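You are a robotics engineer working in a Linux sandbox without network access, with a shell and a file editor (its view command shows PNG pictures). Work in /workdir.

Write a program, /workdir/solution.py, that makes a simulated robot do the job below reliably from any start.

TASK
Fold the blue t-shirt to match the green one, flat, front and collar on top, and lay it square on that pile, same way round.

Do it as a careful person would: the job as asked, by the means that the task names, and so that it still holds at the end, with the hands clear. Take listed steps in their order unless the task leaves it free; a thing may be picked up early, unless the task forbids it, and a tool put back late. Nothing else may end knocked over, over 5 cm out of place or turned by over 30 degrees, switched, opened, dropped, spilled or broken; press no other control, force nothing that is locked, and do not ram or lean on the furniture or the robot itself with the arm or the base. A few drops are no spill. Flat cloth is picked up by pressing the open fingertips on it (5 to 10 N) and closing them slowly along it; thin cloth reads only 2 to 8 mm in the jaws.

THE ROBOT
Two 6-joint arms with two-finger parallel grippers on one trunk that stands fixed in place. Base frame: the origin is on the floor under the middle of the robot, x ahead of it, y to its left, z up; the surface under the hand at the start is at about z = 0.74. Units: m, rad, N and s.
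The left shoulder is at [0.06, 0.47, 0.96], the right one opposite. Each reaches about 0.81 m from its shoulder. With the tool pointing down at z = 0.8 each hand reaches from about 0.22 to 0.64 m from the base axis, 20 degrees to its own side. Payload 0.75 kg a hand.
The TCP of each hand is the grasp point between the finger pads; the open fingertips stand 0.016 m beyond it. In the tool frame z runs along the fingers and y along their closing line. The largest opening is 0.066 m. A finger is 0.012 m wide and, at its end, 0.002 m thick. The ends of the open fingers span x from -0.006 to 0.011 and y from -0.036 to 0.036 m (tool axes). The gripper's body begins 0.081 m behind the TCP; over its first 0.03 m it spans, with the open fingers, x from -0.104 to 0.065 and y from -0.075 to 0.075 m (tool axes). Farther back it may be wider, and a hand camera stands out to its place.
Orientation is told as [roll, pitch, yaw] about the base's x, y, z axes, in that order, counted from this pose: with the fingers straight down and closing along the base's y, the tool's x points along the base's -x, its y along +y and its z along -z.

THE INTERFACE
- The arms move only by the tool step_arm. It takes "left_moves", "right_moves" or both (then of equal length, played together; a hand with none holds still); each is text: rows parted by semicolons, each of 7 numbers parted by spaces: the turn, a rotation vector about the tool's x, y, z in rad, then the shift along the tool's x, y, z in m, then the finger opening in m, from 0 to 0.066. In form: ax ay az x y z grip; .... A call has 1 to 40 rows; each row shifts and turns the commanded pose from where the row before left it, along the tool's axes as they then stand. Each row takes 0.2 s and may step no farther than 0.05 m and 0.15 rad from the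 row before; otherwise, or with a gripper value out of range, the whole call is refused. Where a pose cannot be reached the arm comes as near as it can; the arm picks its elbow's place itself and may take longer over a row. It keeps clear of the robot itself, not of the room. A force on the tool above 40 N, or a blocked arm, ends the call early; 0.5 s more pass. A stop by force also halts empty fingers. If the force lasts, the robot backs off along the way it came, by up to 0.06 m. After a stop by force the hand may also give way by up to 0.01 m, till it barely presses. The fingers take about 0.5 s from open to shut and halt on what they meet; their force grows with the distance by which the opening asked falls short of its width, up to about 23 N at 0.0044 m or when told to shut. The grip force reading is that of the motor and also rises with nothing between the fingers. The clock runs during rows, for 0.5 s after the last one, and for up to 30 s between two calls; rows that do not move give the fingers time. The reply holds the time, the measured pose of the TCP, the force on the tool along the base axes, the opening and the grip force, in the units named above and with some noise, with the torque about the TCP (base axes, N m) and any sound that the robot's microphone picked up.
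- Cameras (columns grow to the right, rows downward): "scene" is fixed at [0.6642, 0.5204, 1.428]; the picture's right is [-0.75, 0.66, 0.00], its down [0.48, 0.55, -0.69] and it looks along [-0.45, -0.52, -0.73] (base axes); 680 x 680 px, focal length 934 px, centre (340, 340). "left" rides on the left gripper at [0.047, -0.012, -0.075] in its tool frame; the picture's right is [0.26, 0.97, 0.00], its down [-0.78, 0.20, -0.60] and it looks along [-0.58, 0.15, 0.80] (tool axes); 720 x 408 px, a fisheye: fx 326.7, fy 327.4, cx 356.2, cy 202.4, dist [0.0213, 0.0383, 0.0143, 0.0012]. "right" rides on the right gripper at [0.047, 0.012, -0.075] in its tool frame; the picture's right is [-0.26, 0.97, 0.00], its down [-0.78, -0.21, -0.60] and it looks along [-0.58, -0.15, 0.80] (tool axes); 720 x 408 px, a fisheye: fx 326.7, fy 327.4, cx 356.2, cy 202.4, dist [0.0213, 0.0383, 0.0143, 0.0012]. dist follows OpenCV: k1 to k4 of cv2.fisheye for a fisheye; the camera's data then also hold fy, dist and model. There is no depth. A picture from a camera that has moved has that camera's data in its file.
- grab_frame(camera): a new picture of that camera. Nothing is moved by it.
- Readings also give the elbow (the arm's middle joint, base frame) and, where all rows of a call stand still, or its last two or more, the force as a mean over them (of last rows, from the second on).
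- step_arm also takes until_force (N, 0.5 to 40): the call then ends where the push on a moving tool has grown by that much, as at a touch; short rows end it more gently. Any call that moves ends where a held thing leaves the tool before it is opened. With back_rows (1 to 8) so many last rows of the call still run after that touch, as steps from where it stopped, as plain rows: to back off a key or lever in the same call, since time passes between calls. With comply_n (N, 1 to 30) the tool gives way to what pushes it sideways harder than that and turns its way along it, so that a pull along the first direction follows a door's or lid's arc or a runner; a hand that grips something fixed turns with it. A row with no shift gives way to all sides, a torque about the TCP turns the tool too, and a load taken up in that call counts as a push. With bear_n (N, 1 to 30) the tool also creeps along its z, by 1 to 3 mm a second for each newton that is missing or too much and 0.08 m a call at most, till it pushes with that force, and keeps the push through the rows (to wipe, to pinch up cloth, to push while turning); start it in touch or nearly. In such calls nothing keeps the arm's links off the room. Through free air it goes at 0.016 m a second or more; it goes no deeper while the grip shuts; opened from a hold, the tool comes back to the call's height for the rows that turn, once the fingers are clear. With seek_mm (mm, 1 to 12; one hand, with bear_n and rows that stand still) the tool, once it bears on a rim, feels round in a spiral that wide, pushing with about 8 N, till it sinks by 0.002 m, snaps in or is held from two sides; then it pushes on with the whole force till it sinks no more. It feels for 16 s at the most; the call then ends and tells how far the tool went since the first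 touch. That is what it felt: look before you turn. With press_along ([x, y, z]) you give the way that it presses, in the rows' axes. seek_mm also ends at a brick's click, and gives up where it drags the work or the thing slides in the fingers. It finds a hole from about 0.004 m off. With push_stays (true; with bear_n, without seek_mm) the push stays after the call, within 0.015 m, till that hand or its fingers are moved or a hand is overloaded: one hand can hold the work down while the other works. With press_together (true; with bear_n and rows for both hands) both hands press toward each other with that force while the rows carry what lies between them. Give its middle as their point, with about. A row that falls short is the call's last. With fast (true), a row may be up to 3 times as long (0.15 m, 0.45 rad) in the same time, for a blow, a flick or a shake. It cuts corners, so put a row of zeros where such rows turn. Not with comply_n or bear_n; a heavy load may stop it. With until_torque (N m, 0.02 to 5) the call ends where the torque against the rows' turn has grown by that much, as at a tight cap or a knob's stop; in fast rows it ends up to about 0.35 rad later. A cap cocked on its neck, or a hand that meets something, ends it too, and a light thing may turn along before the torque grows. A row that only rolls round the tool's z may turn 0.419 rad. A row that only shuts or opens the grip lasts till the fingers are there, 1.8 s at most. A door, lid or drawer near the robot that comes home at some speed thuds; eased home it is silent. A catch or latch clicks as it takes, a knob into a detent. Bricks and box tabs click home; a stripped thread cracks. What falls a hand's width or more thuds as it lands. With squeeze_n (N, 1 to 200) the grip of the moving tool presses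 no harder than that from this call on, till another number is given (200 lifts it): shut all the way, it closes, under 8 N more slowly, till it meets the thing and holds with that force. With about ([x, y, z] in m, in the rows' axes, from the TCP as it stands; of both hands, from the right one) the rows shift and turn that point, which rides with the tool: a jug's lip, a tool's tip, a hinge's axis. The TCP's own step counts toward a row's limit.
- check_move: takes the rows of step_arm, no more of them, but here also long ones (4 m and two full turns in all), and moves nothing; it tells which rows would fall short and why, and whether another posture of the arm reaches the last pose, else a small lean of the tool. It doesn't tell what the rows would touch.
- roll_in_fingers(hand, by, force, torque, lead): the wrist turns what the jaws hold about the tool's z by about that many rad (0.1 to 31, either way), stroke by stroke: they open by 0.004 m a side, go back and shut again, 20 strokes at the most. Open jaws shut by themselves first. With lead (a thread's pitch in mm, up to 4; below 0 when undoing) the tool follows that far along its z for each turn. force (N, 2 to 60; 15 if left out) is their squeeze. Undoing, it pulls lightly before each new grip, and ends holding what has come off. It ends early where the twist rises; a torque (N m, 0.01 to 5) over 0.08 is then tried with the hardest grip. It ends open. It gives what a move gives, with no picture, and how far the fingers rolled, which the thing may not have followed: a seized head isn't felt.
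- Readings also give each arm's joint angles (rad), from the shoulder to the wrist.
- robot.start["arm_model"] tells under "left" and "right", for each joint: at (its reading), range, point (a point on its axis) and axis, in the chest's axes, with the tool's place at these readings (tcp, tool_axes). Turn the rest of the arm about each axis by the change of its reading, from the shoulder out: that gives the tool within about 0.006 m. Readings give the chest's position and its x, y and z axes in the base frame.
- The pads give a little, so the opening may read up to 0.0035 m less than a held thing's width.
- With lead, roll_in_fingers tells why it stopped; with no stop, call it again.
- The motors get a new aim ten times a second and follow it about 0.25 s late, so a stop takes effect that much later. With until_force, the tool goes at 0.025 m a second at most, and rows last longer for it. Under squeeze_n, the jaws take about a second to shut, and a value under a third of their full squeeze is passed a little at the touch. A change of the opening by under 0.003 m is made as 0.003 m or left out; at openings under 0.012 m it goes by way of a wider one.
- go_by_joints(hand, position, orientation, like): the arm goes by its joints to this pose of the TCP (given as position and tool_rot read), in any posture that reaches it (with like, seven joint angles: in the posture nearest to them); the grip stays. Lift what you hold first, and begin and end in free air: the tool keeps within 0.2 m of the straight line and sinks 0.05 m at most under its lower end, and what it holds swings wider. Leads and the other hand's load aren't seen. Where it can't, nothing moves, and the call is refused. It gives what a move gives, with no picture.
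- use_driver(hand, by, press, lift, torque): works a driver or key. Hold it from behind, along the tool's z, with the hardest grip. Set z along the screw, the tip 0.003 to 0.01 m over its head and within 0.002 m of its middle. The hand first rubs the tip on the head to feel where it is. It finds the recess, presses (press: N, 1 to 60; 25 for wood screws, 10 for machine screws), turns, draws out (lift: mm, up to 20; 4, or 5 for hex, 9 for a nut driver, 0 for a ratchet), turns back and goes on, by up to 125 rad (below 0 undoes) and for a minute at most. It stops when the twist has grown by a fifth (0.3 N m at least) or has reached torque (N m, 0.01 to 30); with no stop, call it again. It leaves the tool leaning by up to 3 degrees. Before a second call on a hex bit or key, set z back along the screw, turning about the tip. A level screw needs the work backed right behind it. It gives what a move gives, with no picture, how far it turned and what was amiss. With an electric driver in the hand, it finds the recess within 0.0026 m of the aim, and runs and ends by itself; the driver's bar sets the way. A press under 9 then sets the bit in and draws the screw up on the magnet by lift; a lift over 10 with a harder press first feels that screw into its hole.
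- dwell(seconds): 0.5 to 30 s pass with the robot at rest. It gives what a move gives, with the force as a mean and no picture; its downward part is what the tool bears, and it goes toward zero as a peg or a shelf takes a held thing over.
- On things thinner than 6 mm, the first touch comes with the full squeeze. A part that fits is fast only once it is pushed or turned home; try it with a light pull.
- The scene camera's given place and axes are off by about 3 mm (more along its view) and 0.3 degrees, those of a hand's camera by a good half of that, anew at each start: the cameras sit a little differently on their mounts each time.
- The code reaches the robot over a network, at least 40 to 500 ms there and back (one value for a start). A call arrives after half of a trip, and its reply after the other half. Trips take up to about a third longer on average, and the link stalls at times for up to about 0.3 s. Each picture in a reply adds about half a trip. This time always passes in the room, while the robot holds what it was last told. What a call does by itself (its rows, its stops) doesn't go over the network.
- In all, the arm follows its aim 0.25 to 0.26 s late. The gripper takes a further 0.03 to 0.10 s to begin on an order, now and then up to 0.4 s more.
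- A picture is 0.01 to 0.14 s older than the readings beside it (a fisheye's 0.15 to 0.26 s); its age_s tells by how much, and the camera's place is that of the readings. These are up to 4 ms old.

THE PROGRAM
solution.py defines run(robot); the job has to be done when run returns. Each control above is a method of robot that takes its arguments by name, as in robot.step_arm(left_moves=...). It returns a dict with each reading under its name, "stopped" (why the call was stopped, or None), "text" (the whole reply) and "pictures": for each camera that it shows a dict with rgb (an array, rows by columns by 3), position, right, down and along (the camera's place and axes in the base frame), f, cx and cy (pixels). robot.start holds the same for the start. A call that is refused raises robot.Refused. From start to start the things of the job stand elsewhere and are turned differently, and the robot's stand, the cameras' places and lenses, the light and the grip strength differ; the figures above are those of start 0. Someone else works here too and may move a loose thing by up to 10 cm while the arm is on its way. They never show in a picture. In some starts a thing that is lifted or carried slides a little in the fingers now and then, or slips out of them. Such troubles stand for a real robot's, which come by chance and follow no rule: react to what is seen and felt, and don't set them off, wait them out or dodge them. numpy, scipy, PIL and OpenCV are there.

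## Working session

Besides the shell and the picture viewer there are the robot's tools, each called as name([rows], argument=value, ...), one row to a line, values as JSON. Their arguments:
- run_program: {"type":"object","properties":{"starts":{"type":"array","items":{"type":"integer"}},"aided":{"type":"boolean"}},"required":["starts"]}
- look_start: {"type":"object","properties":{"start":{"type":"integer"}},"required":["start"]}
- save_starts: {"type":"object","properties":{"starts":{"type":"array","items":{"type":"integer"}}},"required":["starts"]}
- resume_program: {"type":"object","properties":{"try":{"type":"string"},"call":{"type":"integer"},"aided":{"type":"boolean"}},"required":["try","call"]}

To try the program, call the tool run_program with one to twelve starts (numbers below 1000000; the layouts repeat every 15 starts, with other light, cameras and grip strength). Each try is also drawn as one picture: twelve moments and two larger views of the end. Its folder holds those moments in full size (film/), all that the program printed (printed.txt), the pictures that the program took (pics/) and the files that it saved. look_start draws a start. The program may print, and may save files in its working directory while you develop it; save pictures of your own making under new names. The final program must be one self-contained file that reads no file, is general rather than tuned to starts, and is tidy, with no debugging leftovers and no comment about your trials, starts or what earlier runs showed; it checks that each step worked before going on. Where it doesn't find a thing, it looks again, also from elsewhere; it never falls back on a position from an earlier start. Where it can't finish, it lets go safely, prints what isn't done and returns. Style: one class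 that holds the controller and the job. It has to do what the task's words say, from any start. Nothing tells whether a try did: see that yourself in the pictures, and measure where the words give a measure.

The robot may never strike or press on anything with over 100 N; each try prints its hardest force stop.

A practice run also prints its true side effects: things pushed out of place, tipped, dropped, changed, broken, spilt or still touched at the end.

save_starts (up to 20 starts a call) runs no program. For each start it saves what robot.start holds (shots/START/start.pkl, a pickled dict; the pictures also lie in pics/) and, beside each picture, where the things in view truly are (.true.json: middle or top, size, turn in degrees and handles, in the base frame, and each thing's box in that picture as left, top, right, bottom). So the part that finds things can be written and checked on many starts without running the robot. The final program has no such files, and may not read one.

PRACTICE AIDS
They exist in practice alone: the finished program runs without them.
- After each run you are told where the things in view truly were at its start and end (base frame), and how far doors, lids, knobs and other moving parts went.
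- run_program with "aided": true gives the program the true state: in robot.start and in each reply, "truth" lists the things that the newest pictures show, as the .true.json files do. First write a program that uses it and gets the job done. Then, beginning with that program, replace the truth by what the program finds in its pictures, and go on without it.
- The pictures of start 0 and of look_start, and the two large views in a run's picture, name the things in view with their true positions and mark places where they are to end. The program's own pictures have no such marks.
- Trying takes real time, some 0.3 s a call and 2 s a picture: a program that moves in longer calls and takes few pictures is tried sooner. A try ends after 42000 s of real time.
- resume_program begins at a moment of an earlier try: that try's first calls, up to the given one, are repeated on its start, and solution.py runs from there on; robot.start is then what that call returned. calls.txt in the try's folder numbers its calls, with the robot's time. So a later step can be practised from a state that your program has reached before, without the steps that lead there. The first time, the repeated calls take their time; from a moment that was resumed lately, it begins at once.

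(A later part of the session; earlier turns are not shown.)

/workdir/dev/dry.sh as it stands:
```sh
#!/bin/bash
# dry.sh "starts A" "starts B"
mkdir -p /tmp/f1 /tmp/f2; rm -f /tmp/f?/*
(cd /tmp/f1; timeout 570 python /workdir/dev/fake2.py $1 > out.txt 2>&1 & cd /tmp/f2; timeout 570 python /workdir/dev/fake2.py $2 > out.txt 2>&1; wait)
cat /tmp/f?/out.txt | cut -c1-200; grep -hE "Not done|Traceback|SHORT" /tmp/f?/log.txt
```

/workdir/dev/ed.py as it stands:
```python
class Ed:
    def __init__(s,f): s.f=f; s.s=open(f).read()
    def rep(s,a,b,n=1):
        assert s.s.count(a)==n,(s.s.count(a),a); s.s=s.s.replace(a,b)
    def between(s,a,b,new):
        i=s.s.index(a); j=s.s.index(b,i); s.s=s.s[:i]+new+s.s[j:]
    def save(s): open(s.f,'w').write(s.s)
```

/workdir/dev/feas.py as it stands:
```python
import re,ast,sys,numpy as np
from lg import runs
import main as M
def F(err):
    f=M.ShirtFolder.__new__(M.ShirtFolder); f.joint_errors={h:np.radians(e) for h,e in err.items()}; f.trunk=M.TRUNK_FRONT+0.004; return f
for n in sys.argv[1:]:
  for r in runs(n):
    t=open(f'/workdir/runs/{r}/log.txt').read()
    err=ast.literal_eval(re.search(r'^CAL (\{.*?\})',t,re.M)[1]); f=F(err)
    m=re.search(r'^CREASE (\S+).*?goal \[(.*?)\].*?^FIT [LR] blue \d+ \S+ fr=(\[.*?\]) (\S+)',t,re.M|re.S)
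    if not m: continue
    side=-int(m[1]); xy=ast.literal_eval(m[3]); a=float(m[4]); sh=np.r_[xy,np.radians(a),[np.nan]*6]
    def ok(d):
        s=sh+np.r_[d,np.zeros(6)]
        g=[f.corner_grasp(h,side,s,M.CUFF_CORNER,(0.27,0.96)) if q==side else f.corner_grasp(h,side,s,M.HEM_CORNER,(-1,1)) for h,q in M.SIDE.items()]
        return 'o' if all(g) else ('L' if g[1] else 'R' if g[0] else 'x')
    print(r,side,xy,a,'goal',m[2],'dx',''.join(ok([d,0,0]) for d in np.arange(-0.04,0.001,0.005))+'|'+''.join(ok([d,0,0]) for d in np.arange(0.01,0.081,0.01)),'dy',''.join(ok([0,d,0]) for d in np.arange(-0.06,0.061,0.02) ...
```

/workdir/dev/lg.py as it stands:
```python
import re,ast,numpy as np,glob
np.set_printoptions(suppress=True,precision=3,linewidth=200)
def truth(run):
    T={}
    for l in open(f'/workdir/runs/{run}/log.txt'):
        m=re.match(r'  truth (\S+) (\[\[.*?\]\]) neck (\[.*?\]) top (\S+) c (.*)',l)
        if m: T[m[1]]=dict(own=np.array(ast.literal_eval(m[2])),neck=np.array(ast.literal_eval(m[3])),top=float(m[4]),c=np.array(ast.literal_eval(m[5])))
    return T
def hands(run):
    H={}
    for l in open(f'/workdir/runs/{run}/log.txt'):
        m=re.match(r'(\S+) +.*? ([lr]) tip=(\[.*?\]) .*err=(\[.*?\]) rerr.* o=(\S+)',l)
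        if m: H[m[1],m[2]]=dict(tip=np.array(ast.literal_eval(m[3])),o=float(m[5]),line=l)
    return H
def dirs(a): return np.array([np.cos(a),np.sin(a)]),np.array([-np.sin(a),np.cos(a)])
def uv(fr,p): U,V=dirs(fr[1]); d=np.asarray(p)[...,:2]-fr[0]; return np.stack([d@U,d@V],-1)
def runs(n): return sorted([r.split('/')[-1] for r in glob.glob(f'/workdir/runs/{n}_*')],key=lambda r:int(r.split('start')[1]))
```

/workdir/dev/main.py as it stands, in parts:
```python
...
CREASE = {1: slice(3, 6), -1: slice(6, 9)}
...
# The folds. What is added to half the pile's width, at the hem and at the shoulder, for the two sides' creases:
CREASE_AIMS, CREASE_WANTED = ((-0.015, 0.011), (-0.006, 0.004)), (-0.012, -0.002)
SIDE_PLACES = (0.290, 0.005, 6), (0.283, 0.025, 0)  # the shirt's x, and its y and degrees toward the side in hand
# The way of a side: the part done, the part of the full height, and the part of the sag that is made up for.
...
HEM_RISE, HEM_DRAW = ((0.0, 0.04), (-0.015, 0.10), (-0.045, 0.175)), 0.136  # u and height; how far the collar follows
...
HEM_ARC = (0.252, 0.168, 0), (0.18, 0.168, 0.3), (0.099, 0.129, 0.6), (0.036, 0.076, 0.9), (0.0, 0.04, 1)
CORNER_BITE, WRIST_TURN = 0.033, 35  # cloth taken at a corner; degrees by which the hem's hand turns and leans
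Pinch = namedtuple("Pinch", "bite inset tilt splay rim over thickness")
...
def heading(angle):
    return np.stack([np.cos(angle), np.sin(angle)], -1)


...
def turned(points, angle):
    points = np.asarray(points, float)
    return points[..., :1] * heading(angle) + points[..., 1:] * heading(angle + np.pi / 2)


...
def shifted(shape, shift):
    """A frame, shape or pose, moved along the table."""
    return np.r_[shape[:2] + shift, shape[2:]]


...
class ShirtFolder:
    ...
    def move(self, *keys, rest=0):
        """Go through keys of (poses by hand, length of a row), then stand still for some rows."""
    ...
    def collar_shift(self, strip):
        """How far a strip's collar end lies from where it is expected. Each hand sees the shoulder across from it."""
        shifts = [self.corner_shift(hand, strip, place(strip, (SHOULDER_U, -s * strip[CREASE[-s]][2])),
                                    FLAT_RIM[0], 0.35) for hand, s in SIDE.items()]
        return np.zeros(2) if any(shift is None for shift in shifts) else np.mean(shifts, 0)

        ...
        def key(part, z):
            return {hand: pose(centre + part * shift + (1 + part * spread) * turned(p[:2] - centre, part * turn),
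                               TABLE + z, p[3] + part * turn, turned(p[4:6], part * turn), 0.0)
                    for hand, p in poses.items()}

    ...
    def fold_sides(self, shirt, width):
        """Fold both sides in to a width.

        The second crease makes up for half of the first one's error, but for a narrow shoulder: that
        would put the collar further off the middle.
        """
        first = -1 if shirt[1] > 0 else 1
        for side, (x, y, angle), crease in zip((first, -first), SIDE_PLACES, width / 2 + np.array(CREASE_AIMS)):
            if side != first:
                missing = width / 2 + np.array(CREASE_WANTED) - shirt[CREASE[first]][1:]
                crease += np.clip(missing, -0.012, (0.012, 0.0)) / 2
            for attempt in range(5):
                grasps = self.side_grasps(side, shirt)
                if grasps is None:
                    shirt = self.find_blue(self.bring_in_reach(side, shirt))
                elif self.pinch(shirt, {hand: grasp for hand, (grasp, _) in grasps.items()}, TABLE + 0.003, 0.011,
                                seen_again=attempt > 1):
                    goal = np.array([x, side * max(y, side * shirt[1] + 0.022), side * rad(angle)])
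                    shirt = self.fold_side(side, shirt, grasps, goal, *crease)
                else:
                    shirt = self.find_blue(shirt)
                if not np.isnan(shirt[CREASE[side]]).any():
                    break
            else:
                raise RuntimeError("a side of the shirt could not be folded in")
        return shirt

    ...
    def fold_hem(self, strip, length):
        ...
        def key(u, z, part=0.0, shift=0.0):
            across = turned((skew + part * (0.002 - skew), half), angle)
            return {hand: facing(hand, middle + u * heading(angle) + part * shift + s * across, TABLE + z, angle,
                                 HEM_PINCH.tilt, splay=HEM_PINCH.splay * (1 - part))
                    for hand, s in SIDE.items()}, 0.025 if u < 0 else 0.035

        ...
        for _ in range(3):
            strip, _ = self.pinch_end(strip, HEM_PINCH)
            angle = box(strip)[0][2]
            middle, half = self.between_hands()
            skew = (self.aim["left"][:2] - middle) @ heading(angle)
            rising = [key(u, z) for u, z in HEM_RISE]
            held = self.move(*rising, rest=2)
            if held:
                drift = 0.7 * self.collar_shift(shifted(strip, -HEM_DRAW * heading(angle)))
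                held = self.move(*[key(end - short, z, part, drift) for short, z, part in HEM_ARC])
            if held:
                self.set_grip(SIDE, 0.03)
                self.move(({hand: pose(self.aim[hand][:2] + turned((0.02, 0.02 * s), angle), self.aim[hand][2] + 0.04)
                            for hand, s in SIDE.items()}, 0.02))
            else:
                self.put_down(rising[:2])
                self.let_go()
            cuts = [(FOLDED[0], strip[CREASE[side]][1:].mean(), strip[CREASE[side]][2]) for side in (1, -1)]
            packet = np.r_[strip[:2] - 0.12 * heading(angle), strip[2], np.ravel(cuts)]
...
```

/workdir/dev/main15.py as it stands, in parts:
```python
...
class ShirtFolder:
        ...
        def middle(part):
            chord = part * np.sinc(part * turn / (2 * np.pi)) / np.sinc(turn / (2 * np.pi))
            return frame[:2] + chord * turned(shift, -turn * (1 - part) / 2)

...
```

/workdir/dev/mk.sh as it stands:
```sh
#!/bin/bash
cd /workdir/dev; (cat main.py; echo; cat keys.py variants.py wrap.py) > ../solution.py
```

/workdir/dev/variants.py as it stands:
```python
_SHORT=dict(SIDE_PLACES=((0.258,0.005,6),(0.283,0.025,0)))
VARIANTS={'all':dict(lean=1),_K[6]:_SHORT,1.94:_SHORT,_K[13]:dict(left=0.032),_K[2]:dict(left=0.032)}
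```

View /tmp/a.png

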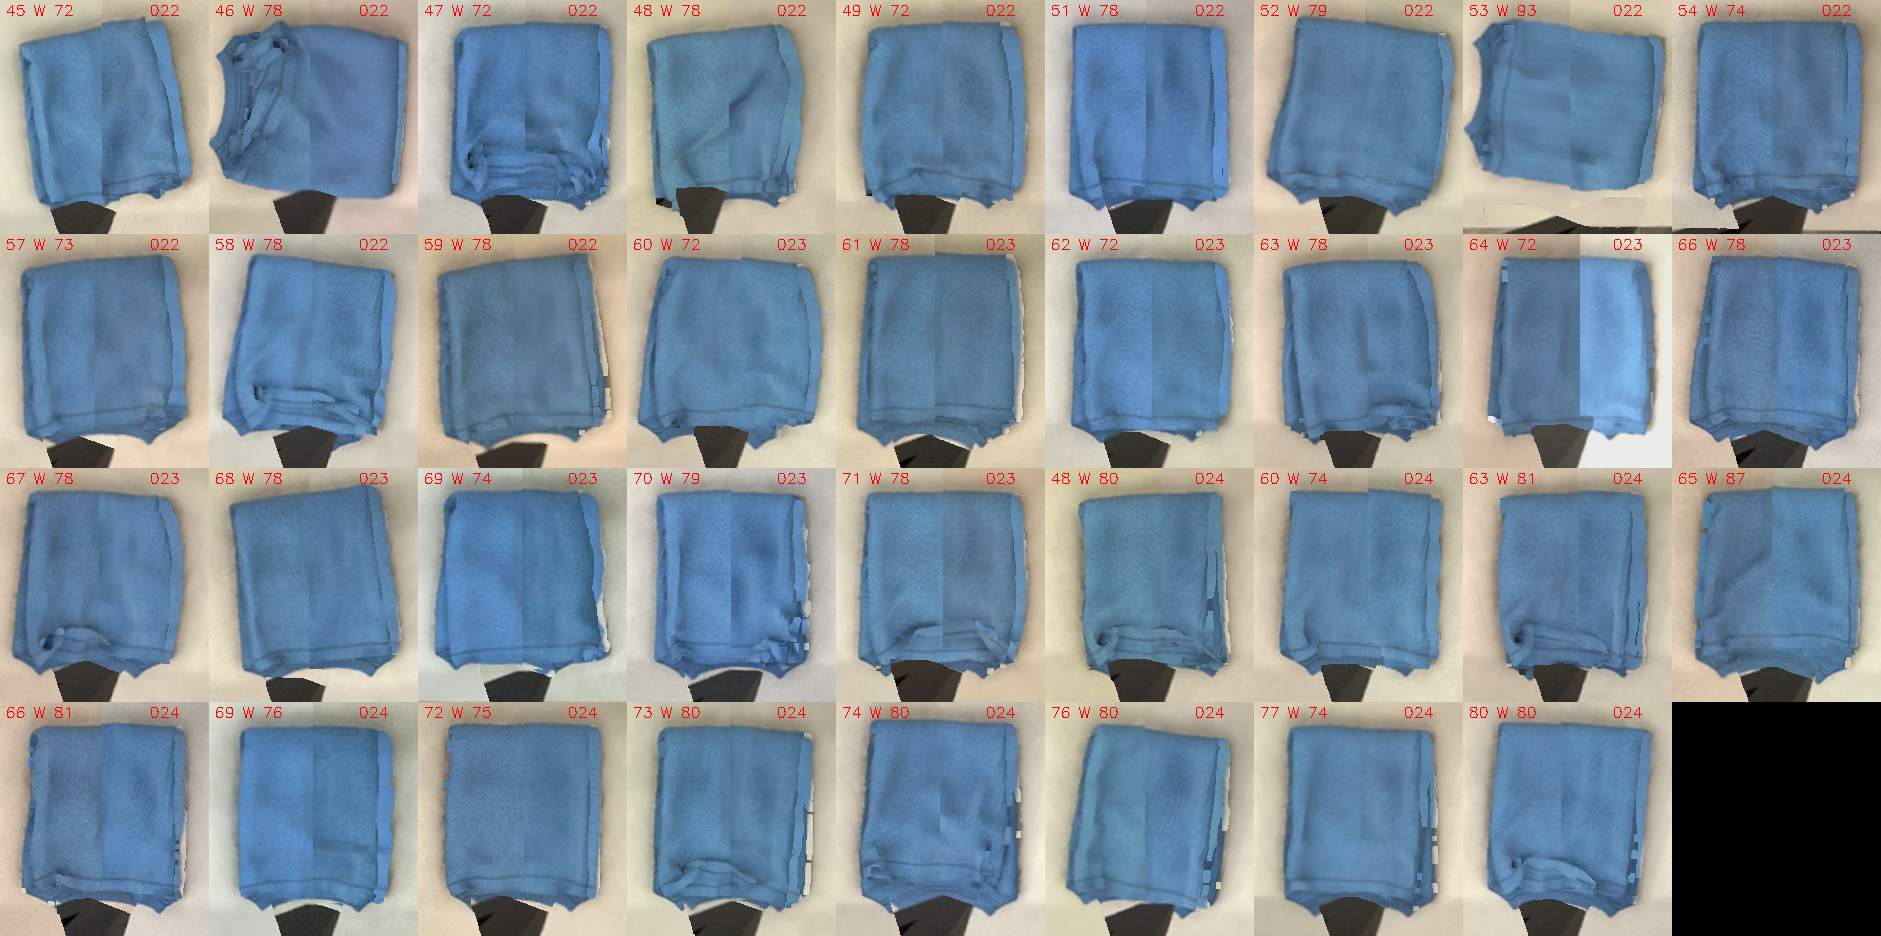

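```bash
cd /workdir/dev; export PYTHONPATH=.:$PYTHONPATH; python3 crease.py 024 2>&1 | head -15; python3 crease.py 020 022 023 024 2>&1 | head -52; python3 feas.py 024
```

```text
k start side dx dy turn | ehem esh | endx endy enda | cuffyaw tilt run
[[  1  77  -1 -19 164 -12  -5 -10  -9  -4   0 -16   0  24]
 [  1  60  -1  -6 212  -2   1   2  -9 -14   1 -16  26  24]
 [  1  73  -1  15 246  -2  10 -14  -7 -14   3 -21  28  24]
 [  1  69  -1   3 174   6  -8 -13 -11  -9   3 -26  32  24]
 [  1  63  -1  34 172   7  -1 -22 -12  -6   1 -26  26  24]
 [  1  74  -1  12  56   8   2  -6 -17 -27   4 -16  16  24]
 [  1  66  -1  46 119   9  -2   1 -25  -4  -2 -16  18  24]
 [  1  48  -1  38 159   9  -3 -12 -16  -5   0 -16  28  24]
 [  1  80   1  16  52  10   2 -15 -16 -24   3 -16  18  24]
 [  1  65   1   5  52  11   2  -7 -17 -25   2 -16  14  24]
 [  1  72  -1   6  94  12  21 -16  -4 -25   3 -16  30  24]
 [  1  76  -1  21  69  19   0 -25 -20 -15   3 -16  36  24]]
hem mean 1.6 sd 7.2 [-2.598, -0.143, 0.024, 0.505] res 6.8
sh mean -11.4 sd 7.8 [-2.083, 0.116, -0.047, -0.8] res 6.9
k start side dx dy turn | ehem esh | endx endy enda | cuffyaw tilt run
[[  1  47  -1 -25 162 -12  -2  -5 -11  -3  -1 -16   0  22]
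 [  1  17  -1 -25 163 -12  -1  -5  -7  -6   0 -16   0  20]
 [  1  77  -1 -19 164 -12  -5 -10  -9  -4   0 -16   0  24]
 [  1  62  -1 -26 164 -12  -3 -14  -6  -9   1 -16   0  23]
 [  1  70  -1 -10 243 -11   3 -16  -7 -12   2 -21  10  23]
 [  1  26  -1 -18 166  -4   8 -16  -4 -18   3 -16  14  20]
 [  1  71  -1 -13 171  -4   8 -12  -8 -12   1 -16  14  23]
 [  1  45  -1 -12 217  -3 -14  -5 -10 -17   2 -16  26  22]
 [  1  15  -1 -11 216  -2  13  -4  -6 -22   3 -16  26  20]
 [  1  60  -1  -6 212  -2   1   2  -9 -14   1 -16  26  24]
 [  1  60  -1 -13 212  -2   2  -5  -5 -12   1 -16  26  23]
 [  1  73  -1  15 246  -2  10 -14  -7 -14   3 -21  28  24]
 [  1  58  -1   5 251  -1   8 -21  -7 -16   2 -26  32  22]
 [  1  18  -1  16 204   1  11  -4 -13 -12   1 -16  24  20]
 [  1  48  -1   7 206   1  -5 -19 -11  -6   1 -26  26  22]
 [  1  22  -1  17  77   3   6 -10 -12  -9   1 -16   6  20]
 [  1  67  -1  13  86   3   6  -3  -7 -17   2 -16   8  23]
 [  1  52  -1  19  82   3   3   9 -16 -15  -1 -16   6  22]
 [  1  54  -1  -5 179   6  10 -13  -7 -29   5 -21  34  22]
 [  1  69  -1   3 174   6  -8 -13 -11  -9   3 -26  32  24]
 [  1  69  -1  -4 175   6  -2 -10  -9  -8   2 -26  32  23]
 [  1  63  -1  34 172   7  -1 -22 -12  -6   1 -26  26  24]
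 [  1  63  -1  31 167   8   9 -14  -9 -14   2 -21  26  23]
 [  1  74  -1  12  56   8   2  -6 -17 -27   4 -16  16  24]
 [  1  29  -1   7  51   8   8  -6 -18 -11   0 -16  14  20]
 [  1  21  -1  36 121   8   0  -3 -21  -1  -2 -16  18  20]
 [  1  51  -1  36 125   9  -6 -12 -16   0   0 -16  20  22]
 [  1  66  -1  46 119   9  -2   1 -25  -4  -2 -16  18  24]
 [  1  59  -1   5  56   9   0  -8 -17 -15   2 -16  18  22]
 [  1  48  -1  38 159   9  -3 -12 -16  -5   0 -16  28  24]
 [  1  66  -1  41 121   9   2  -5 -21  -6   0 -21  18  23]
 [  1  20   1  11  56  10   4 -11 -12 -30   4 -16  18  20]
 [  1  80   1  16  52  10   2 -15 -16 -24   3 -16  18  24]
 [  1  23  -1  38 184  10 -12  -2 -16 -13   2 -21  34  20]
 [  1  53  -1  38 179  10 -14 -15 -10 -11   1 -26  32  22]
 [  1  65   1  30  52  10  -3  -6 -24 -13   0 -16  14  23]
 [  1  65   1   5  52  11   2  -7 -17 -25   2 -16  14  24]
 [  1  68  -1  39 175  11   1 -12 -12  -3   0 -26  32  23]
 [  1  27  -1   0 103  12  12 -19  -6 -24   4 -16  32  20]
 [  1  72  -1   6  94  12  21 -16  -4 -25   3 -16  30  24]
 [  1  57  -1   3  95  12  -4 -10 -18 -20   3 -16  30  22]
 [  1  46  -1  -9  66  18  18 -20  -3 -27   5 -16  44  22]
 [  1  19  -1  29  97  18   5  -8 -15 -14   2 -16  38  20]
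 [  1  64  -1  27  95  19   6 -12 -11  -9   1 -16  38  23]
 [  1  49  -1  28  95  19  10 -16 -15  -9   1 -16  38  22]
 [  1  76  -1  21  69  19   0 -25 -20 -15   3 -16  36  24]
 [  1  16  -1  13  64  19   5 -18 -11 -15   3 -16  36  20]
 [  1  61  -1  10  52  19   7 -16 -13 -11   2 -16  36  23]]
hem mean 2.5 sd 7.3 [2.072, -0.167, -0.0, 0.384] res 6.7
sh mean -10.5 sd 6.7 [-2.178, 0.159, -0.047, -0.635] res 5.9
[[  2  21   1  21  29   4 -10   6 -25  -4  -1 -16  10  20]
024_start48 1 [0.274, 0.0] -5.7 goal  0.29  -0.005 -0.105 dx RRRRRRRoo|oooooooo dy oooooRR
024_start60 1 [0.281, 0.009] -7.2 goal  0.29  -0.005 -0.105 dx ooooooooo|ooooooox dy oooooRR
024_start63 1 [0.278, 0.001] -7.2 goal  0.29  -0.005 -0.105 dx RRRRRRooo|oooooooL dy ooooooR
024_start65 -1 [0.241, -0.02] 8.4 goal 0.258 0.005 0.105 dx LLLLLLLLL|Looooooo dy LLLLLLL
024_start66 1 [0.265, -0.001] -4.5 goal  0.29  -0.005 -0.105 dx RRRRRRooo|oooooooo dy ooooooR
024_start69 1 [0.279, 0.004] -8.6 goal  0.29  -0.005 -0.105 dx RRooooooo|ooooooLL dy ooooooR
024_start72 1 [0.286, 0.02] -9.4 goal  0.29  -0.005 -0.105 dx RRooooooo|ooooRRxx dy oooooRR
024_start73 1 [0.283, 0.009] -8.8 goal  0.29  -0.005 -0.105 dx ooooooooo|ooooooLx dy oooooRR
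024_start74 1 [0.273, 0.022] -9.9 goal  0.29  -0.005 -0.105 dx RRRoooooo|oooooRRx dy oooooRR
024_start76 1 [0.27, 0.01] -9.4 goal  0.29  -0.005 -0.105 dx RRooooooo|oooooooL dy oooooRR
024_start77 1 [0.281, -0.001] -6.0 goal  0.29  -0.005 -0.105 dx RRRoooooo|oooooooo dy ooooooR
024_start80 -1 [0.274, -0.019] 9.3 goal 0.29  0.005 0.105 dx LLLLLLooo|ooooooLx dy LLooooo
```

```bash
cd /workdir/dev; export PYTHONPATH=.:$PYTHONPATH; python3 - <<'E'
from ed import Ed
e=Ed('main.py')
e.rep('''CREASE_AIMS, CREASE_WANTED = ((-0.015, 0.011), (-0.006, 0.004)), (-0.012, -0.002)
''','''CREASE_AIMS, CREASE_AT_HEM = ((-0.015, 0.011), (-0.006, 0.008)), -0.012
''')
e.rep('''        The second crease makes up for half of the first one's error, but for a narrow shoulder: that
        would put the collar further off the middle.
''','''        The second crease makes up for half of the first one's error at the hem. At the shoulder
        that would put the collar further off the middle.
''')
e.rep('''                missing = width / 2 + np.array(CREASE_WANTED) - shirt[CREASE[first]][1:]
                crease += np.clip(missing, -0.012, (0.012, 0.0)) / 2
''','''                crease[0] += np.clip(width / 2 + CREASE_AT_HEM - shirt[CREASE[first]][1], -0.012, 0.012) / 2
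''')
e.rep('''                drift = 0.7 * self.collar_shift(shifted(strip, -HEM_DRAW * heading(angle)))
                held = self.move(*[key(end - short, z, part, drift) for short, z, part in HEM_ARC])
''','''                drift = 0.6 * self.collar_shift(shifted(strip, -HEM_DRAW * heading(angle))) + turned(HEM_OFFSET, angle)
                held = self.move(*[key(end - short, z, part, drift) for short, z, part in HEM_ARC])
''')
e.rep('''CORNER_BITE, WRIST_TURN''','''HEM_OFFSET = 0.0, 0.011  # where to aim the hem, as its layer slips sideways when the packet is turned over
CORNER_BITE, WRIST_TURN''')
e.save()
E
awk 'length>120{print FILENAME": "FNR}' main.py; echo "VARIANTS={'all':dict(lean=1)}" > variants.py; ./mk.sh; ./dry.sh "0 3" "5 12"; cp main.py main25.py; cp main.py ../solution.py; sed -n 36,66p main.py
```

```text
0 time 222 cpu 11
3 time 233 cpu 12
5 time 243 cpu 13
12 time 219 cpu 10
SAG = 0.018  # how far a rising hand stays below its command
FREE = 0.047  # the length of a row in free air

# The table and the shirts
TABLE, PILE_TOP = 0.740, 0.782
HIDDEN, OTHER, BLUE, GREEN = range(4)
FLAT_RIM, PACKET_RIM = [TABLE + 0.005], [TABLE + 0.005, TABLE + 0.02]  # the levels at which an outline is seen
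RIM_ON_PILE = {GREEN: PILE_TOP - 0.016, BLUE: PILE_TOP + 0.010}
PATTERN = np.array([(0.0, 0.1665), (0.262, 0.1665), (0.247, 0.207), (0.340, 0.259), (0.402, 0.150),
                    (0.437, 0.068), (0.450, 0.054), (0.439, 0.028), (0.436, 0.0)])  # half a flat shirt's outline
HEM_CORNER, CUFF_CORNER = PATTERN[0], PATTERN[3]
LENGTH, SHOULDER_U = 0.450, 0.425
CREASE = {1: slice(3, 6), -1: slice(6, 9)}
LIES_OPEN, FOLDED = [np.nan] * 3, [0.221, 0.0945, 0.0945]
TOLERANCE = 0.025

# The folds. What is added to half the pile's width, at the hem and at the shoulder, for the two sides' creases:
CREASE_AIMS, CREASE_AT_HEM = ((-0.015, 0.011), (-0.006, 0.008)), -0.012
SIDE_PLACES = (0.290, 0.005, 6), (0.283, 0.025, 0)  # the shirt's x, and its y and degrees toward the side in hand
# The way of a side: the part done, the part of the full height, and the part of the sag that is made up for.
ARC = (0.275, 0.83, 1), (0.5, 1, 1), (0.725, 0.85, 0.5), (0.9, 0.51, 0), (0.985, 0.24, 0)
HEM_RISE, HEM_DRAW = ((0.0, 0.04), (-0.015, 0.10), (-0.045, 0.175)), 0.136  # u and height; how far the collar follows
# The way of the hem from there: the distance to go, the height and the part done.
HEM_ARC = (0.252, 0.168, 0), (0.18, 0.168, 0.3), (0.099, 0.129, 0.6), (0.036, 0.076, 0.9), (0.0, 0.04, 1)
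HEM_OFFSET = 0.0, 0.011  # where to aim the hem, as its layer slips sideways when the packet is turned over
CORNER_BITE, WRIST_TURN = 0.033, 35  # cloth taken at a corner; degrees by which the hem's hand turns and leans
Pinch = namedtuple("Pinch", "bite inset tilt splay rim over thickness")
HEM_PINCH = Pinch(bite=0.040, inset=0.030, tilt=37, splay=15, rim=0.008, over=0.11, thickness=0.0)
FOLD_PINCH = Pinch(bite=0.032, inset=0.030, tilt=33, splay=0, rim=0.011, over=0.14, thickness=0.0042)
HANG_PITCH, HANG_TILT, HANG_SPLAY = 28, 17, -12  # degrees that the hands add while the packet hangs
LAY_OFFSET = np.array([0.003, -0.006, rad(-3)])  # where to aim in the pile's frame
```

run_program(starts=[81,82,83,84,85,86,87,88,89,90,93,95])

```text
start 81: the program ran to its end; ended at 211 s after 121 calls; force stops 0; side effects: none; picture: runs/025_start81/film.png
truly, at the start (base frame, m): blue t-shirt middle [0.441, 0.127, 0.742], its own corners (two of the hem, then the upper outer ends) [[0.216, -0.048, 0.742], [0.203, 0.284, 0.742], [0.546, 0.384, 0.743], [0.566, -0.12, 0.743]], the middle of its top edge [0.644, 0.135, 0.742], 100% lying open; folded green t-shirt middle [0.468, -0.355, 0.771], turned -76.0 degrees; folded red t-shirt middle [0.47, -0.357, 0.75], turned -79.0 degrees
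truly, at the end (base frame, m): blue t-shirt middle [0.443, -0.35, 0.794], its own corners (two of the hem, then the upper outer ends) [[0.5, -0.283, 0.792], [0.549, -0.375, 0.788], [0.453, -0.304, 0.79], [0.486, -0.381, 0.794]], the middle of its top edge [0.559, -0.309, 0.783], 29% lying open; folded green t-shirt middle [0.47, -0.346, 0.771], turned -72.0 degrees; folded red t-shirt middle [0.468, -0.343, 0.75], turned -73.0 degrees

start 82: the program ran to its end; ended at 230 s after 127 calls; force stops 0; side effects: none; picture: runs/025_start82/film.png
truly, at the start (base frame, m): blue t-shirt middle [0.43, 0.061, 0.742], its own corners (two of the hem, then the upper outer ends) [[0.186, -0.086, 0.742], [0.213, 0.246, 0.742], [0.565, 0.303, 0.743], [0.524, -0.2, 0.743]], the middle of its top edge [0.632, 0.045, 0.742], 100% lying open; folded green t-shirt middle [0.467, -0.42, 0.771], turned -102.0 degrees; folded red t-shirt middle [0.463, -0.431, 0.75], turned -105.0 degrees
truly, at the end (base frame, m): blue t-shirt middle [0.454, -0.416, 0.792], its own corners (two of the hem, then the upper outer ends) [[0.558, -0.399, 0.787], [0.51, -0.539, 0.782], [0.506, -0.385, 0.791], [0.494, -0.457, 0.791]], the middle of its top edge [0.566, -0.449, 0.783], 31% lying open; folded green t-shirt middle [0.467, -0.418, 0.771], turned -105.0 degrees; folded red t-shirt middle [0.468, -0.422, 0.75], turned -106.0 degrees

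start 83: the program ran to its end; ended at 224 s after 121 calls; force stops 0; side effects: none; picture: runs/025_start83/film.png
truly, at the start (base frame, m): blue t-shirt middle [0.516, 0.193, 0.742], its own corners (two of the hem, then the upper outer ends) [[0.298, 0.01, 0.742], [0.273, 0.342, 0.742], [0.611, 0.454, 0.743], [0.65, -0.05, 0.743]], the middle of its top edge [0.718, 0.209, 0.742], 100% lying open; folded green t-shirt middle [0.4, -0.335, 0.771], turned -88.0 degrees; folded red t-shirt middle [0.4, -0.342, 0.75], turned -90.0 degrees
truly, at the end (base frame, m): blue t-shirt middle [0.377, -0.334, 0.794], its own corners (two of the hem, then the upper outer ends) [[0.468, -0.297, 0.787], [0.474, -0.404, 0.79], [0.407, -0.286, 0.791], [0.415, -0.364, 0.799]], the middle of its top edge [0.49, -0.33, 0.783], 29% lying open; folded green t-shirt middle [0.398, -0.327, 0.771], turned -89.0 degrees; folded red t-shirt middle [0.401, -0.325, 0.75], turned -90.0 degrees

start 84: the program ran to its end; ended at 276 s after 123 calls; force stops 0; side effects: none; picture: runs/025_start84/film.png
truly, at the start (base frame, m): blue t-shirt middle [0.513, 0.174, 0.742], its own corners (two of the hem, then the upper outer ends) [[0.281, 0.008, 0.742], [0.282, 0.341, 0.742], [0.628, 0.426, 0.743], [0.627, -0.079, 0.743]], the middle of its top edge [0.716, 0.174, 0.742], 100% lying open; folded green t-shirt middle [0.441, -0.314, 0.771], turned -87.0 degrees
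truly, at the end (base frame, m): blue t-shirt middle [0.424, -0.299, 0.794], its own corners (two of the hem, then the upper outer ends) [[0.521, -0.24, 0.786], [0.498, -0.351, 0.793], [0.47, -0.259, 0.792], [0.487, -0.341, 0.799]], the middle of its top edge [0.541, -0.302, 0.783], 29% lying open; folded green t-shirt middle [0.439, -0.306, 0.771], turned -92.0 degrees; folded red t-shirt middle [0.441, -0.304, 0.75], turned -91.0 degrees

start 85: the program ran to its end; ended at 247 s after 122 calls; force stops 0; side effects: none; picture: runs/025_start85/film.png
truly, at the start (base frame, m): blue t-shirt middle [0.453, 0.169, 0.742], its own corners (two of the hem, then the upper outer ends) [[0.184, 0.075, 0.742], [0.278, 0.395, 0.742], [0.635, 0.378, 0.743], [0.491, -0.105, 0.743]], the middle of its top edge [0.647, 0.112, 0.742], 100% lying open; folded green t-shirt middle [0.421, -0.257, 0.771], turned -89.0 degrees; folded red t-shirt middle [0.42, -0.266, 0.75], turned -92.0 degrees
truly, at the end (base frame, m): blue t-shirt middle [0.411, -0.254, 0.795], its own corners (two of the hem, then the upper outer ends) [[0.498, -0.212, 0.791], [0.509, -0.321, 0.79], [0.444, -0.214, 0.792], [0.45, -0.265, 0.799]], the middle of its top edge [0.523, -0.243, 0.783], 29% lying open; folded green t-shirt middle [0.42, -0.25, 0.771], turned -87.0 degrees; folded red t-shirt middle [0.423, -0.249, 0.75], turned -87.0 degrees

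start 86: the program ran to its end; ended at 226 s after 123 calls; force stops 0; side effects: none; picture: runs/025_start86/film.png
truly, at the start (base frame, m): blue t-shirt middle [0.481, 0.118, 0.742], its own corners (two of the hem, then the upper outer ends) [[0.224, -0.006, 0.742], [0.282, 0.322, 0.742], [0.638, 0.347, 0.743], [0.551, -0.15, 0.743]], the middle of its top edge [0.681, 0.083, 0.742], 100% lying open; folded green t-shirt middle [0.454, -0.301, 0.771], turned -109.0 degrees; folded red t-shirt middle [0.449, -0.306, 0.75], turned -112.0 degrees
truly, at the end (base frame, m): blue t-shirt middle [0.441, -0.279, 0.794], its own corners (two of the hem, then the upper outer ends) [[0.551, -0.254, 0.786], [0.478, -0.397, 0.786], [0.482, -0.262, 0.795], [0.463, -0.326, 0.802]], the middle of its top edge [0.555, -0.315, 0.783], 31% lying open; folded green t-shirt middle [0.45, -0.283, 0.771], turned -110.0 degrees; folded red t-shirt middle [0.451, -0.282, 0.75], turned -106.0 degrees
Not done: lay the shirt square on the pile (the shirt lies on the pile, but not true to its edges).

start 87: the program ran to its end; ended at 248 s after 133 calls; force stops 0; side effects: none; picture: runs/025_start87/film.png
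truly, at the start (base frame, m): blue t-shirt middle [0.502, 0.113, 0.742], its own corners (two of the hem, then the upper outer ends) [[0.288, -0.075, 0.742], [0.256, 0.256, 0.742], [0.591, 0.374, 0.742], [0.641, -0.128, 0.743]], the middle of its top edge [0.704, 0.132, 0.742], 100% lying open
truly, at the end (base frame, m): blue t-shirt middle [0.505, -0.314, 0.792], its own corners (two of the hem, then the upper outer ends) [[0.591, -0.218, 0.782], [0.602, -0.403, 0.797], [0.535, -0.269, 0.788], [0.539, -0.337, 0.803]], the middle of its top edge [0.622, -0.289, 0.783], 31% lying open; folded green t-shirt middle [0.52, -0.321, 0.771], turned -85.0 degrees; folded red t-shirt middle [0.518, -0.309, 0.75], turned -84.0 degrees
Not done: lay the shirt square on the pile (the shirt lies on the pile, but not true to its edges).

start 88: the program ran to its end; ended at 207 s after 121 calls; force stops 0; side effects: none; picture: runs/025_start88/film.png
truly, at the start (base frame, m): blue t-shirt middle [0.467, 0.211, 0.742], its own corners (two of the hem, then the upper outer ends) [[0.217, 0.075, 0.742], [0.258, 0.405, 0.742], [0.612, 0.447, 0.743], [0.55, -0.053, 0.743]], the middle of its top edge [0.668, 0.186, 0.742], 100% lying open; folded green t-shirt middle [0.394, -0.259, 0.771], turned -84.0 degrees; folded red t-shirt middle [0.396, -0.264, 0.75], turned -87.0 degrees
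truly, at the end (base frame, m): blue t-shirt middle [0.378, -0.256, 0.795], its own corners (two of the hem, then the upper outer ends) [[0.441, -0.215, 0.796], [0.462, -0.325, 0.794], [0.416, -0.204, 0.795], [0.42, -0.273, 0.791]], the middle of its top edge [0.499, -0.235, 0.783], 30% lying open; folded green t-shirt middle [0.396, -0.256, 0.771], turned -85.0 degrees; folded red t-shirt middle [0.399, -0.253, 0.75], turned -86.0 degrees

start 89: the program ran to its end; ended at 234 s after 131 calls; force stops 0; side effects: none; picture: runs/025_start89/film.png
truly, at the start (base frame, m): blue t-shirt middle [0.435, 0.058, 0.742], its own corners (two of the hem, then the upper outer ends) [[0.206, -0.112, 0.742], [0.201, 0.221, 0.742], [0.545, 0.312, 0.743], [0.554, -0.193, 0.743]], the middle of its top edge [0.638, 0.061, 0.742], 100% lying open; folded green t-shirt middle [0.456, -0.423, 0.771], turned -105.0 degrees; folded red t-shirt middle [0.452, -0.431, 0.75], turned -108.0 degrees
truly, at the end (base frame, m): blue t-shirt middle [0.443, -0.406, 0.793], its own corners (two of the hem, then the upper outer ends) [[0.547, -0.382, 0.789], [0.523, -0.517, 0.79], [0.506, -0.374, 0.797], [0.488, -0.431, 0.792]], the middle of its top edge [0.555, -0.421, 0.783], 30% lying open; folded green t-shirt middle [0.453, -0.416, 0.771], turned -102.0 degrees; folded red t-shirt middle [0.454, -0.419, 0.75], turned -102.0 degrees

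start 90: the program ran to its end; ended at 240 s after 125 calls; force stops 0; side effects: none; picture: runs/025_start90/film.png
truly, at the start (base frame, m): blue t-shirt middle [0.522, 0.172, 0.742], its own corners (two of the hem, then the upper outer ends) [[0.268, 0.043, 0.742], [0.319, 0.372, 0.742], [0.675, 0.404, 0.743], [0.596, -0.095, 0.743]], the middle of its top edge [0.722, 0.141, 0.742], 100% lying open; folded green t-shirt middle [0.499, -0.256, 0.771], turned -83.0 degrees; folded red t-shirt middle [0.501, -0.26, 0.75], turned -85.0 degrees
truly, at the end (base frame, m): blue t-shirt middle [0.478, -0.252, 0.793], its own corners (two of the hem, then the upper outer ends) [[0.549, -0.199, 0.793], [0.594, -0.325, 0.793], [0.536, -0.213, 0.794], [0.533, -0.277, 0.791]], the middle of its top edge [0.592, -0.238, 0.783], 30% lying open; folded green t-shirt middle [0.493, -0.247, 0.771], turned -80.0 degrees; folded red t-shirt middle [0.494, -0.238, 0.75], turned -81.0 degrees

start 93: the program ran to its end; ended at 226 s after 128 calls; force stops 0; side effects: none; picture: runs/025_start93/film.png
truly, at the start (base frame, m): blue t-shirt middle [0.435, 0.184, 0.742], its own corners (two of the hem, then the upper outer ends) [[0.193, 0.033, 0.742], [0.215, 0.365, 0.742], [0.566, 0.428, 0.743], [0.533, -0.076, 0.743]], the middle of its top edge [0.637, 0.17, 0.742], 100% lying open; folded green t-shirt middle [0.457, -0.265, 0.771], turned -112.0 degrees; folded red t-shirt middle [0.451, -0.268, 0.75], turned -115.0 degrees
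truly, at the end (base frame, m): blue t-shirt middle [0.459, -0.253, 0.795], its own corners (two of the hem, then the upper outer ends) [[0.564, -0.249, 0.786], [0.508, -0.351, 0.784], [0.511, -0.229, 0.793], [0.502, -0.32, 0.796]], the middle of its top edge [0.566, -0.306, 0.783], 28% lying open; folded green t-shirt middle [0.471, -0.26, 0.771], turned -111.0 degrees; folded red t-shirt middle [0.47, -0.255, 0.75], turned -109.0 degrees

start 95: the program ran to its end; ended at 253 s after 137 calls; force stops 0; side effects: none; picture: runs/025_start95/film.png
truly, at the start (base frame, m): blue t-shirt middle [0.427, -0.062, 0.742], its own corners (two of the hem, then the upper outer ends) [[0.185, -0.212, 0.742], [0.207, 0.12, 0.742], [0.559, 0.182, 0.743], [0.524, -0.321, 0.743]], the middle of its top edge [0.629, -0.075, 0.742], 100% lying open; folded green t-shirt middle [0.44, -0.46, 0.771], turned -59.0 degrees; folded red t-shirt middle [0.442, -0.471, 0.75], turned -62.0 degrees
truly, at the end (base frame, m): blue t-shirt middle [0.439, -0.452, 0.796], its own corners (two of the hem, then the upper outer ends) [[0.479, -0.35, 0.787], [0.539, -0.461, 0.792], [0.459, -0.398, 0.811], [0.486, -0.456, 0.791]], the middle of its top edge [0.539, -0.39, 0.783], 30% lying open; folded green t-shirt middle [0.451, -0.441, 0.771], turned -57.0 degrees; folded red t-shirt middle [0.451, -0.444, 0.75], turned -59.0 degrees
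```

```bash
cd /workdir/dev; export PYTHONPATH=.:$PYTHONPATH; cat > ends/025.txt <<'E'
81 0.443 -0.35 0.559 -0.309 0.47 -0.346 -72
82 0.454 -0.416 0.566 -0.449 0.467 -0.418 -105
83 0.377 -0.334 0.49 -0.33 0.398 -0.327 -89
84 0.424 -0.299 0.541 -0.302 0.439 -0.306 -92
85 0.411 -0.254 0.523 -0.243 0.42 -0.25 -87
86 0.441 -0.279 0.555 -0.315 0.45 -0.283 -110
87 0.505 -0.314 0.622 -0.289 0.52 -0.321 -85
88 0.378 -0.256 0.499 -0.235 0.396 -0.256 -85
89 0.443 -0.406 0.555 -0.421 0.453 -0.416 -102
90 0.478 -0.252 0.592 -0.238 0.493 -0.247 -80
93 0.459 -0.253 0.566 -0.306 0.471 -0.26 -111
95 0.439 -0.452 0.539 -0.39 0.451 -0.441 -57
E
ls ../runs/025_start86/pics | wc -l; ls ../runs/025_start86/pics | head; python3 un.py 025
```

```text
96
000_left.json
000_left.png
000_right.json
000_right.png
000_scene.json
000_scene.png
002_scene.json
002_scene.png
003_left.json
003_left.png
81 size 241x192 (body 187) edges far -6 near +18 L +6 R -4 | turn +3.2 fill 0.91 out 4 | neck u 96 v +8 off-middle +3 | mid [-27.   5.] cam [-3.  2.]
82 size 230x213 (body 198) edges far -0 near +2 L +8 R +16 | turn -1.2 fill 0.88 out 7 | neck u 104 v -4 off-middle -1 | mid [-13.  -1.] cam [-10.   2.]
83 size 224x201 (body 190) edges far -12 near +6 L -0 R +12 | turn +1.6 fill 0.90 out 6 | neck u 92 v -5 off-middle +2 | mid [-21.  -7.] cam [-2. -1.]
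84 size 237x197 (body 186) edges far -0 near +8 L +10 R -2 | turn -1.5 fill 0.89 out 7 | neck u 102 v +8 off-middle +1 | mid [-15.   6.] cam [2. 3.]
85 size 232x199 (body 190) edges far -0 near +4 L +6 R +4 | turn +2.1 fill 0.90 out 4 | neck u 103 v +2 off-middle +1 | mid [-9. -4.] cam [-6. -8.]
86 size 236x210 (body 200) edges far +4 near +2 L +6 R +14 | turn -0.0 fill 0.88 out 8 | neck u 110 v +6 off-middle +10 | mid [-10.   1.] cam [ 6. -1.]
87 size 230x215 (body 202) edges far +2 near -0 L +16 R +10 | turn +2.7 fill 0.88 out 10 | neck u 104 v +23 off-middle +19 | mid [-14.   8.] cam [10.  2.]
88 size 240x198 (body 190) edges far +0 near +10 L +6 R +4 | turn +2.0 fill 0.91 out 4 | neck u 104 v +12 off-middle +11 | mid [-18.   2.] cam [3. 2.]
89 size 233x207 (body 192) edges far +2 near +2 L +16 R +2 | turn +1.0 fill 0.87 out 9 | neck u 101 v +16 off-middle +9 | mid [-12.   8.] cam [-3. -4.]
90 size 234x217 (body 195) edges far -4 near +10 L +6 R +22 | turn +2.1 fill 0.85 out 14 | neck u 99 v -8 off-middle -1 | mid [-16.  -2.] cam [-1.  3.]
93 size 240x193 (body 178) edges far +6 near +6 L +2 R +2 | turn -5.5 fill 0.88 out 6 | neck u 105 v -9 off-middle -9 | mid [-14.   2.] cam [ 2. -2.]
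95 size 233x201 (body 192) edges far -2 near +6 L +2 R +10 | turn -0.0 fill 0.89 out 5 | neck u 102 v -5 off-middle -2 | mid [-16.  -3.] cam [-7. -3.]
```

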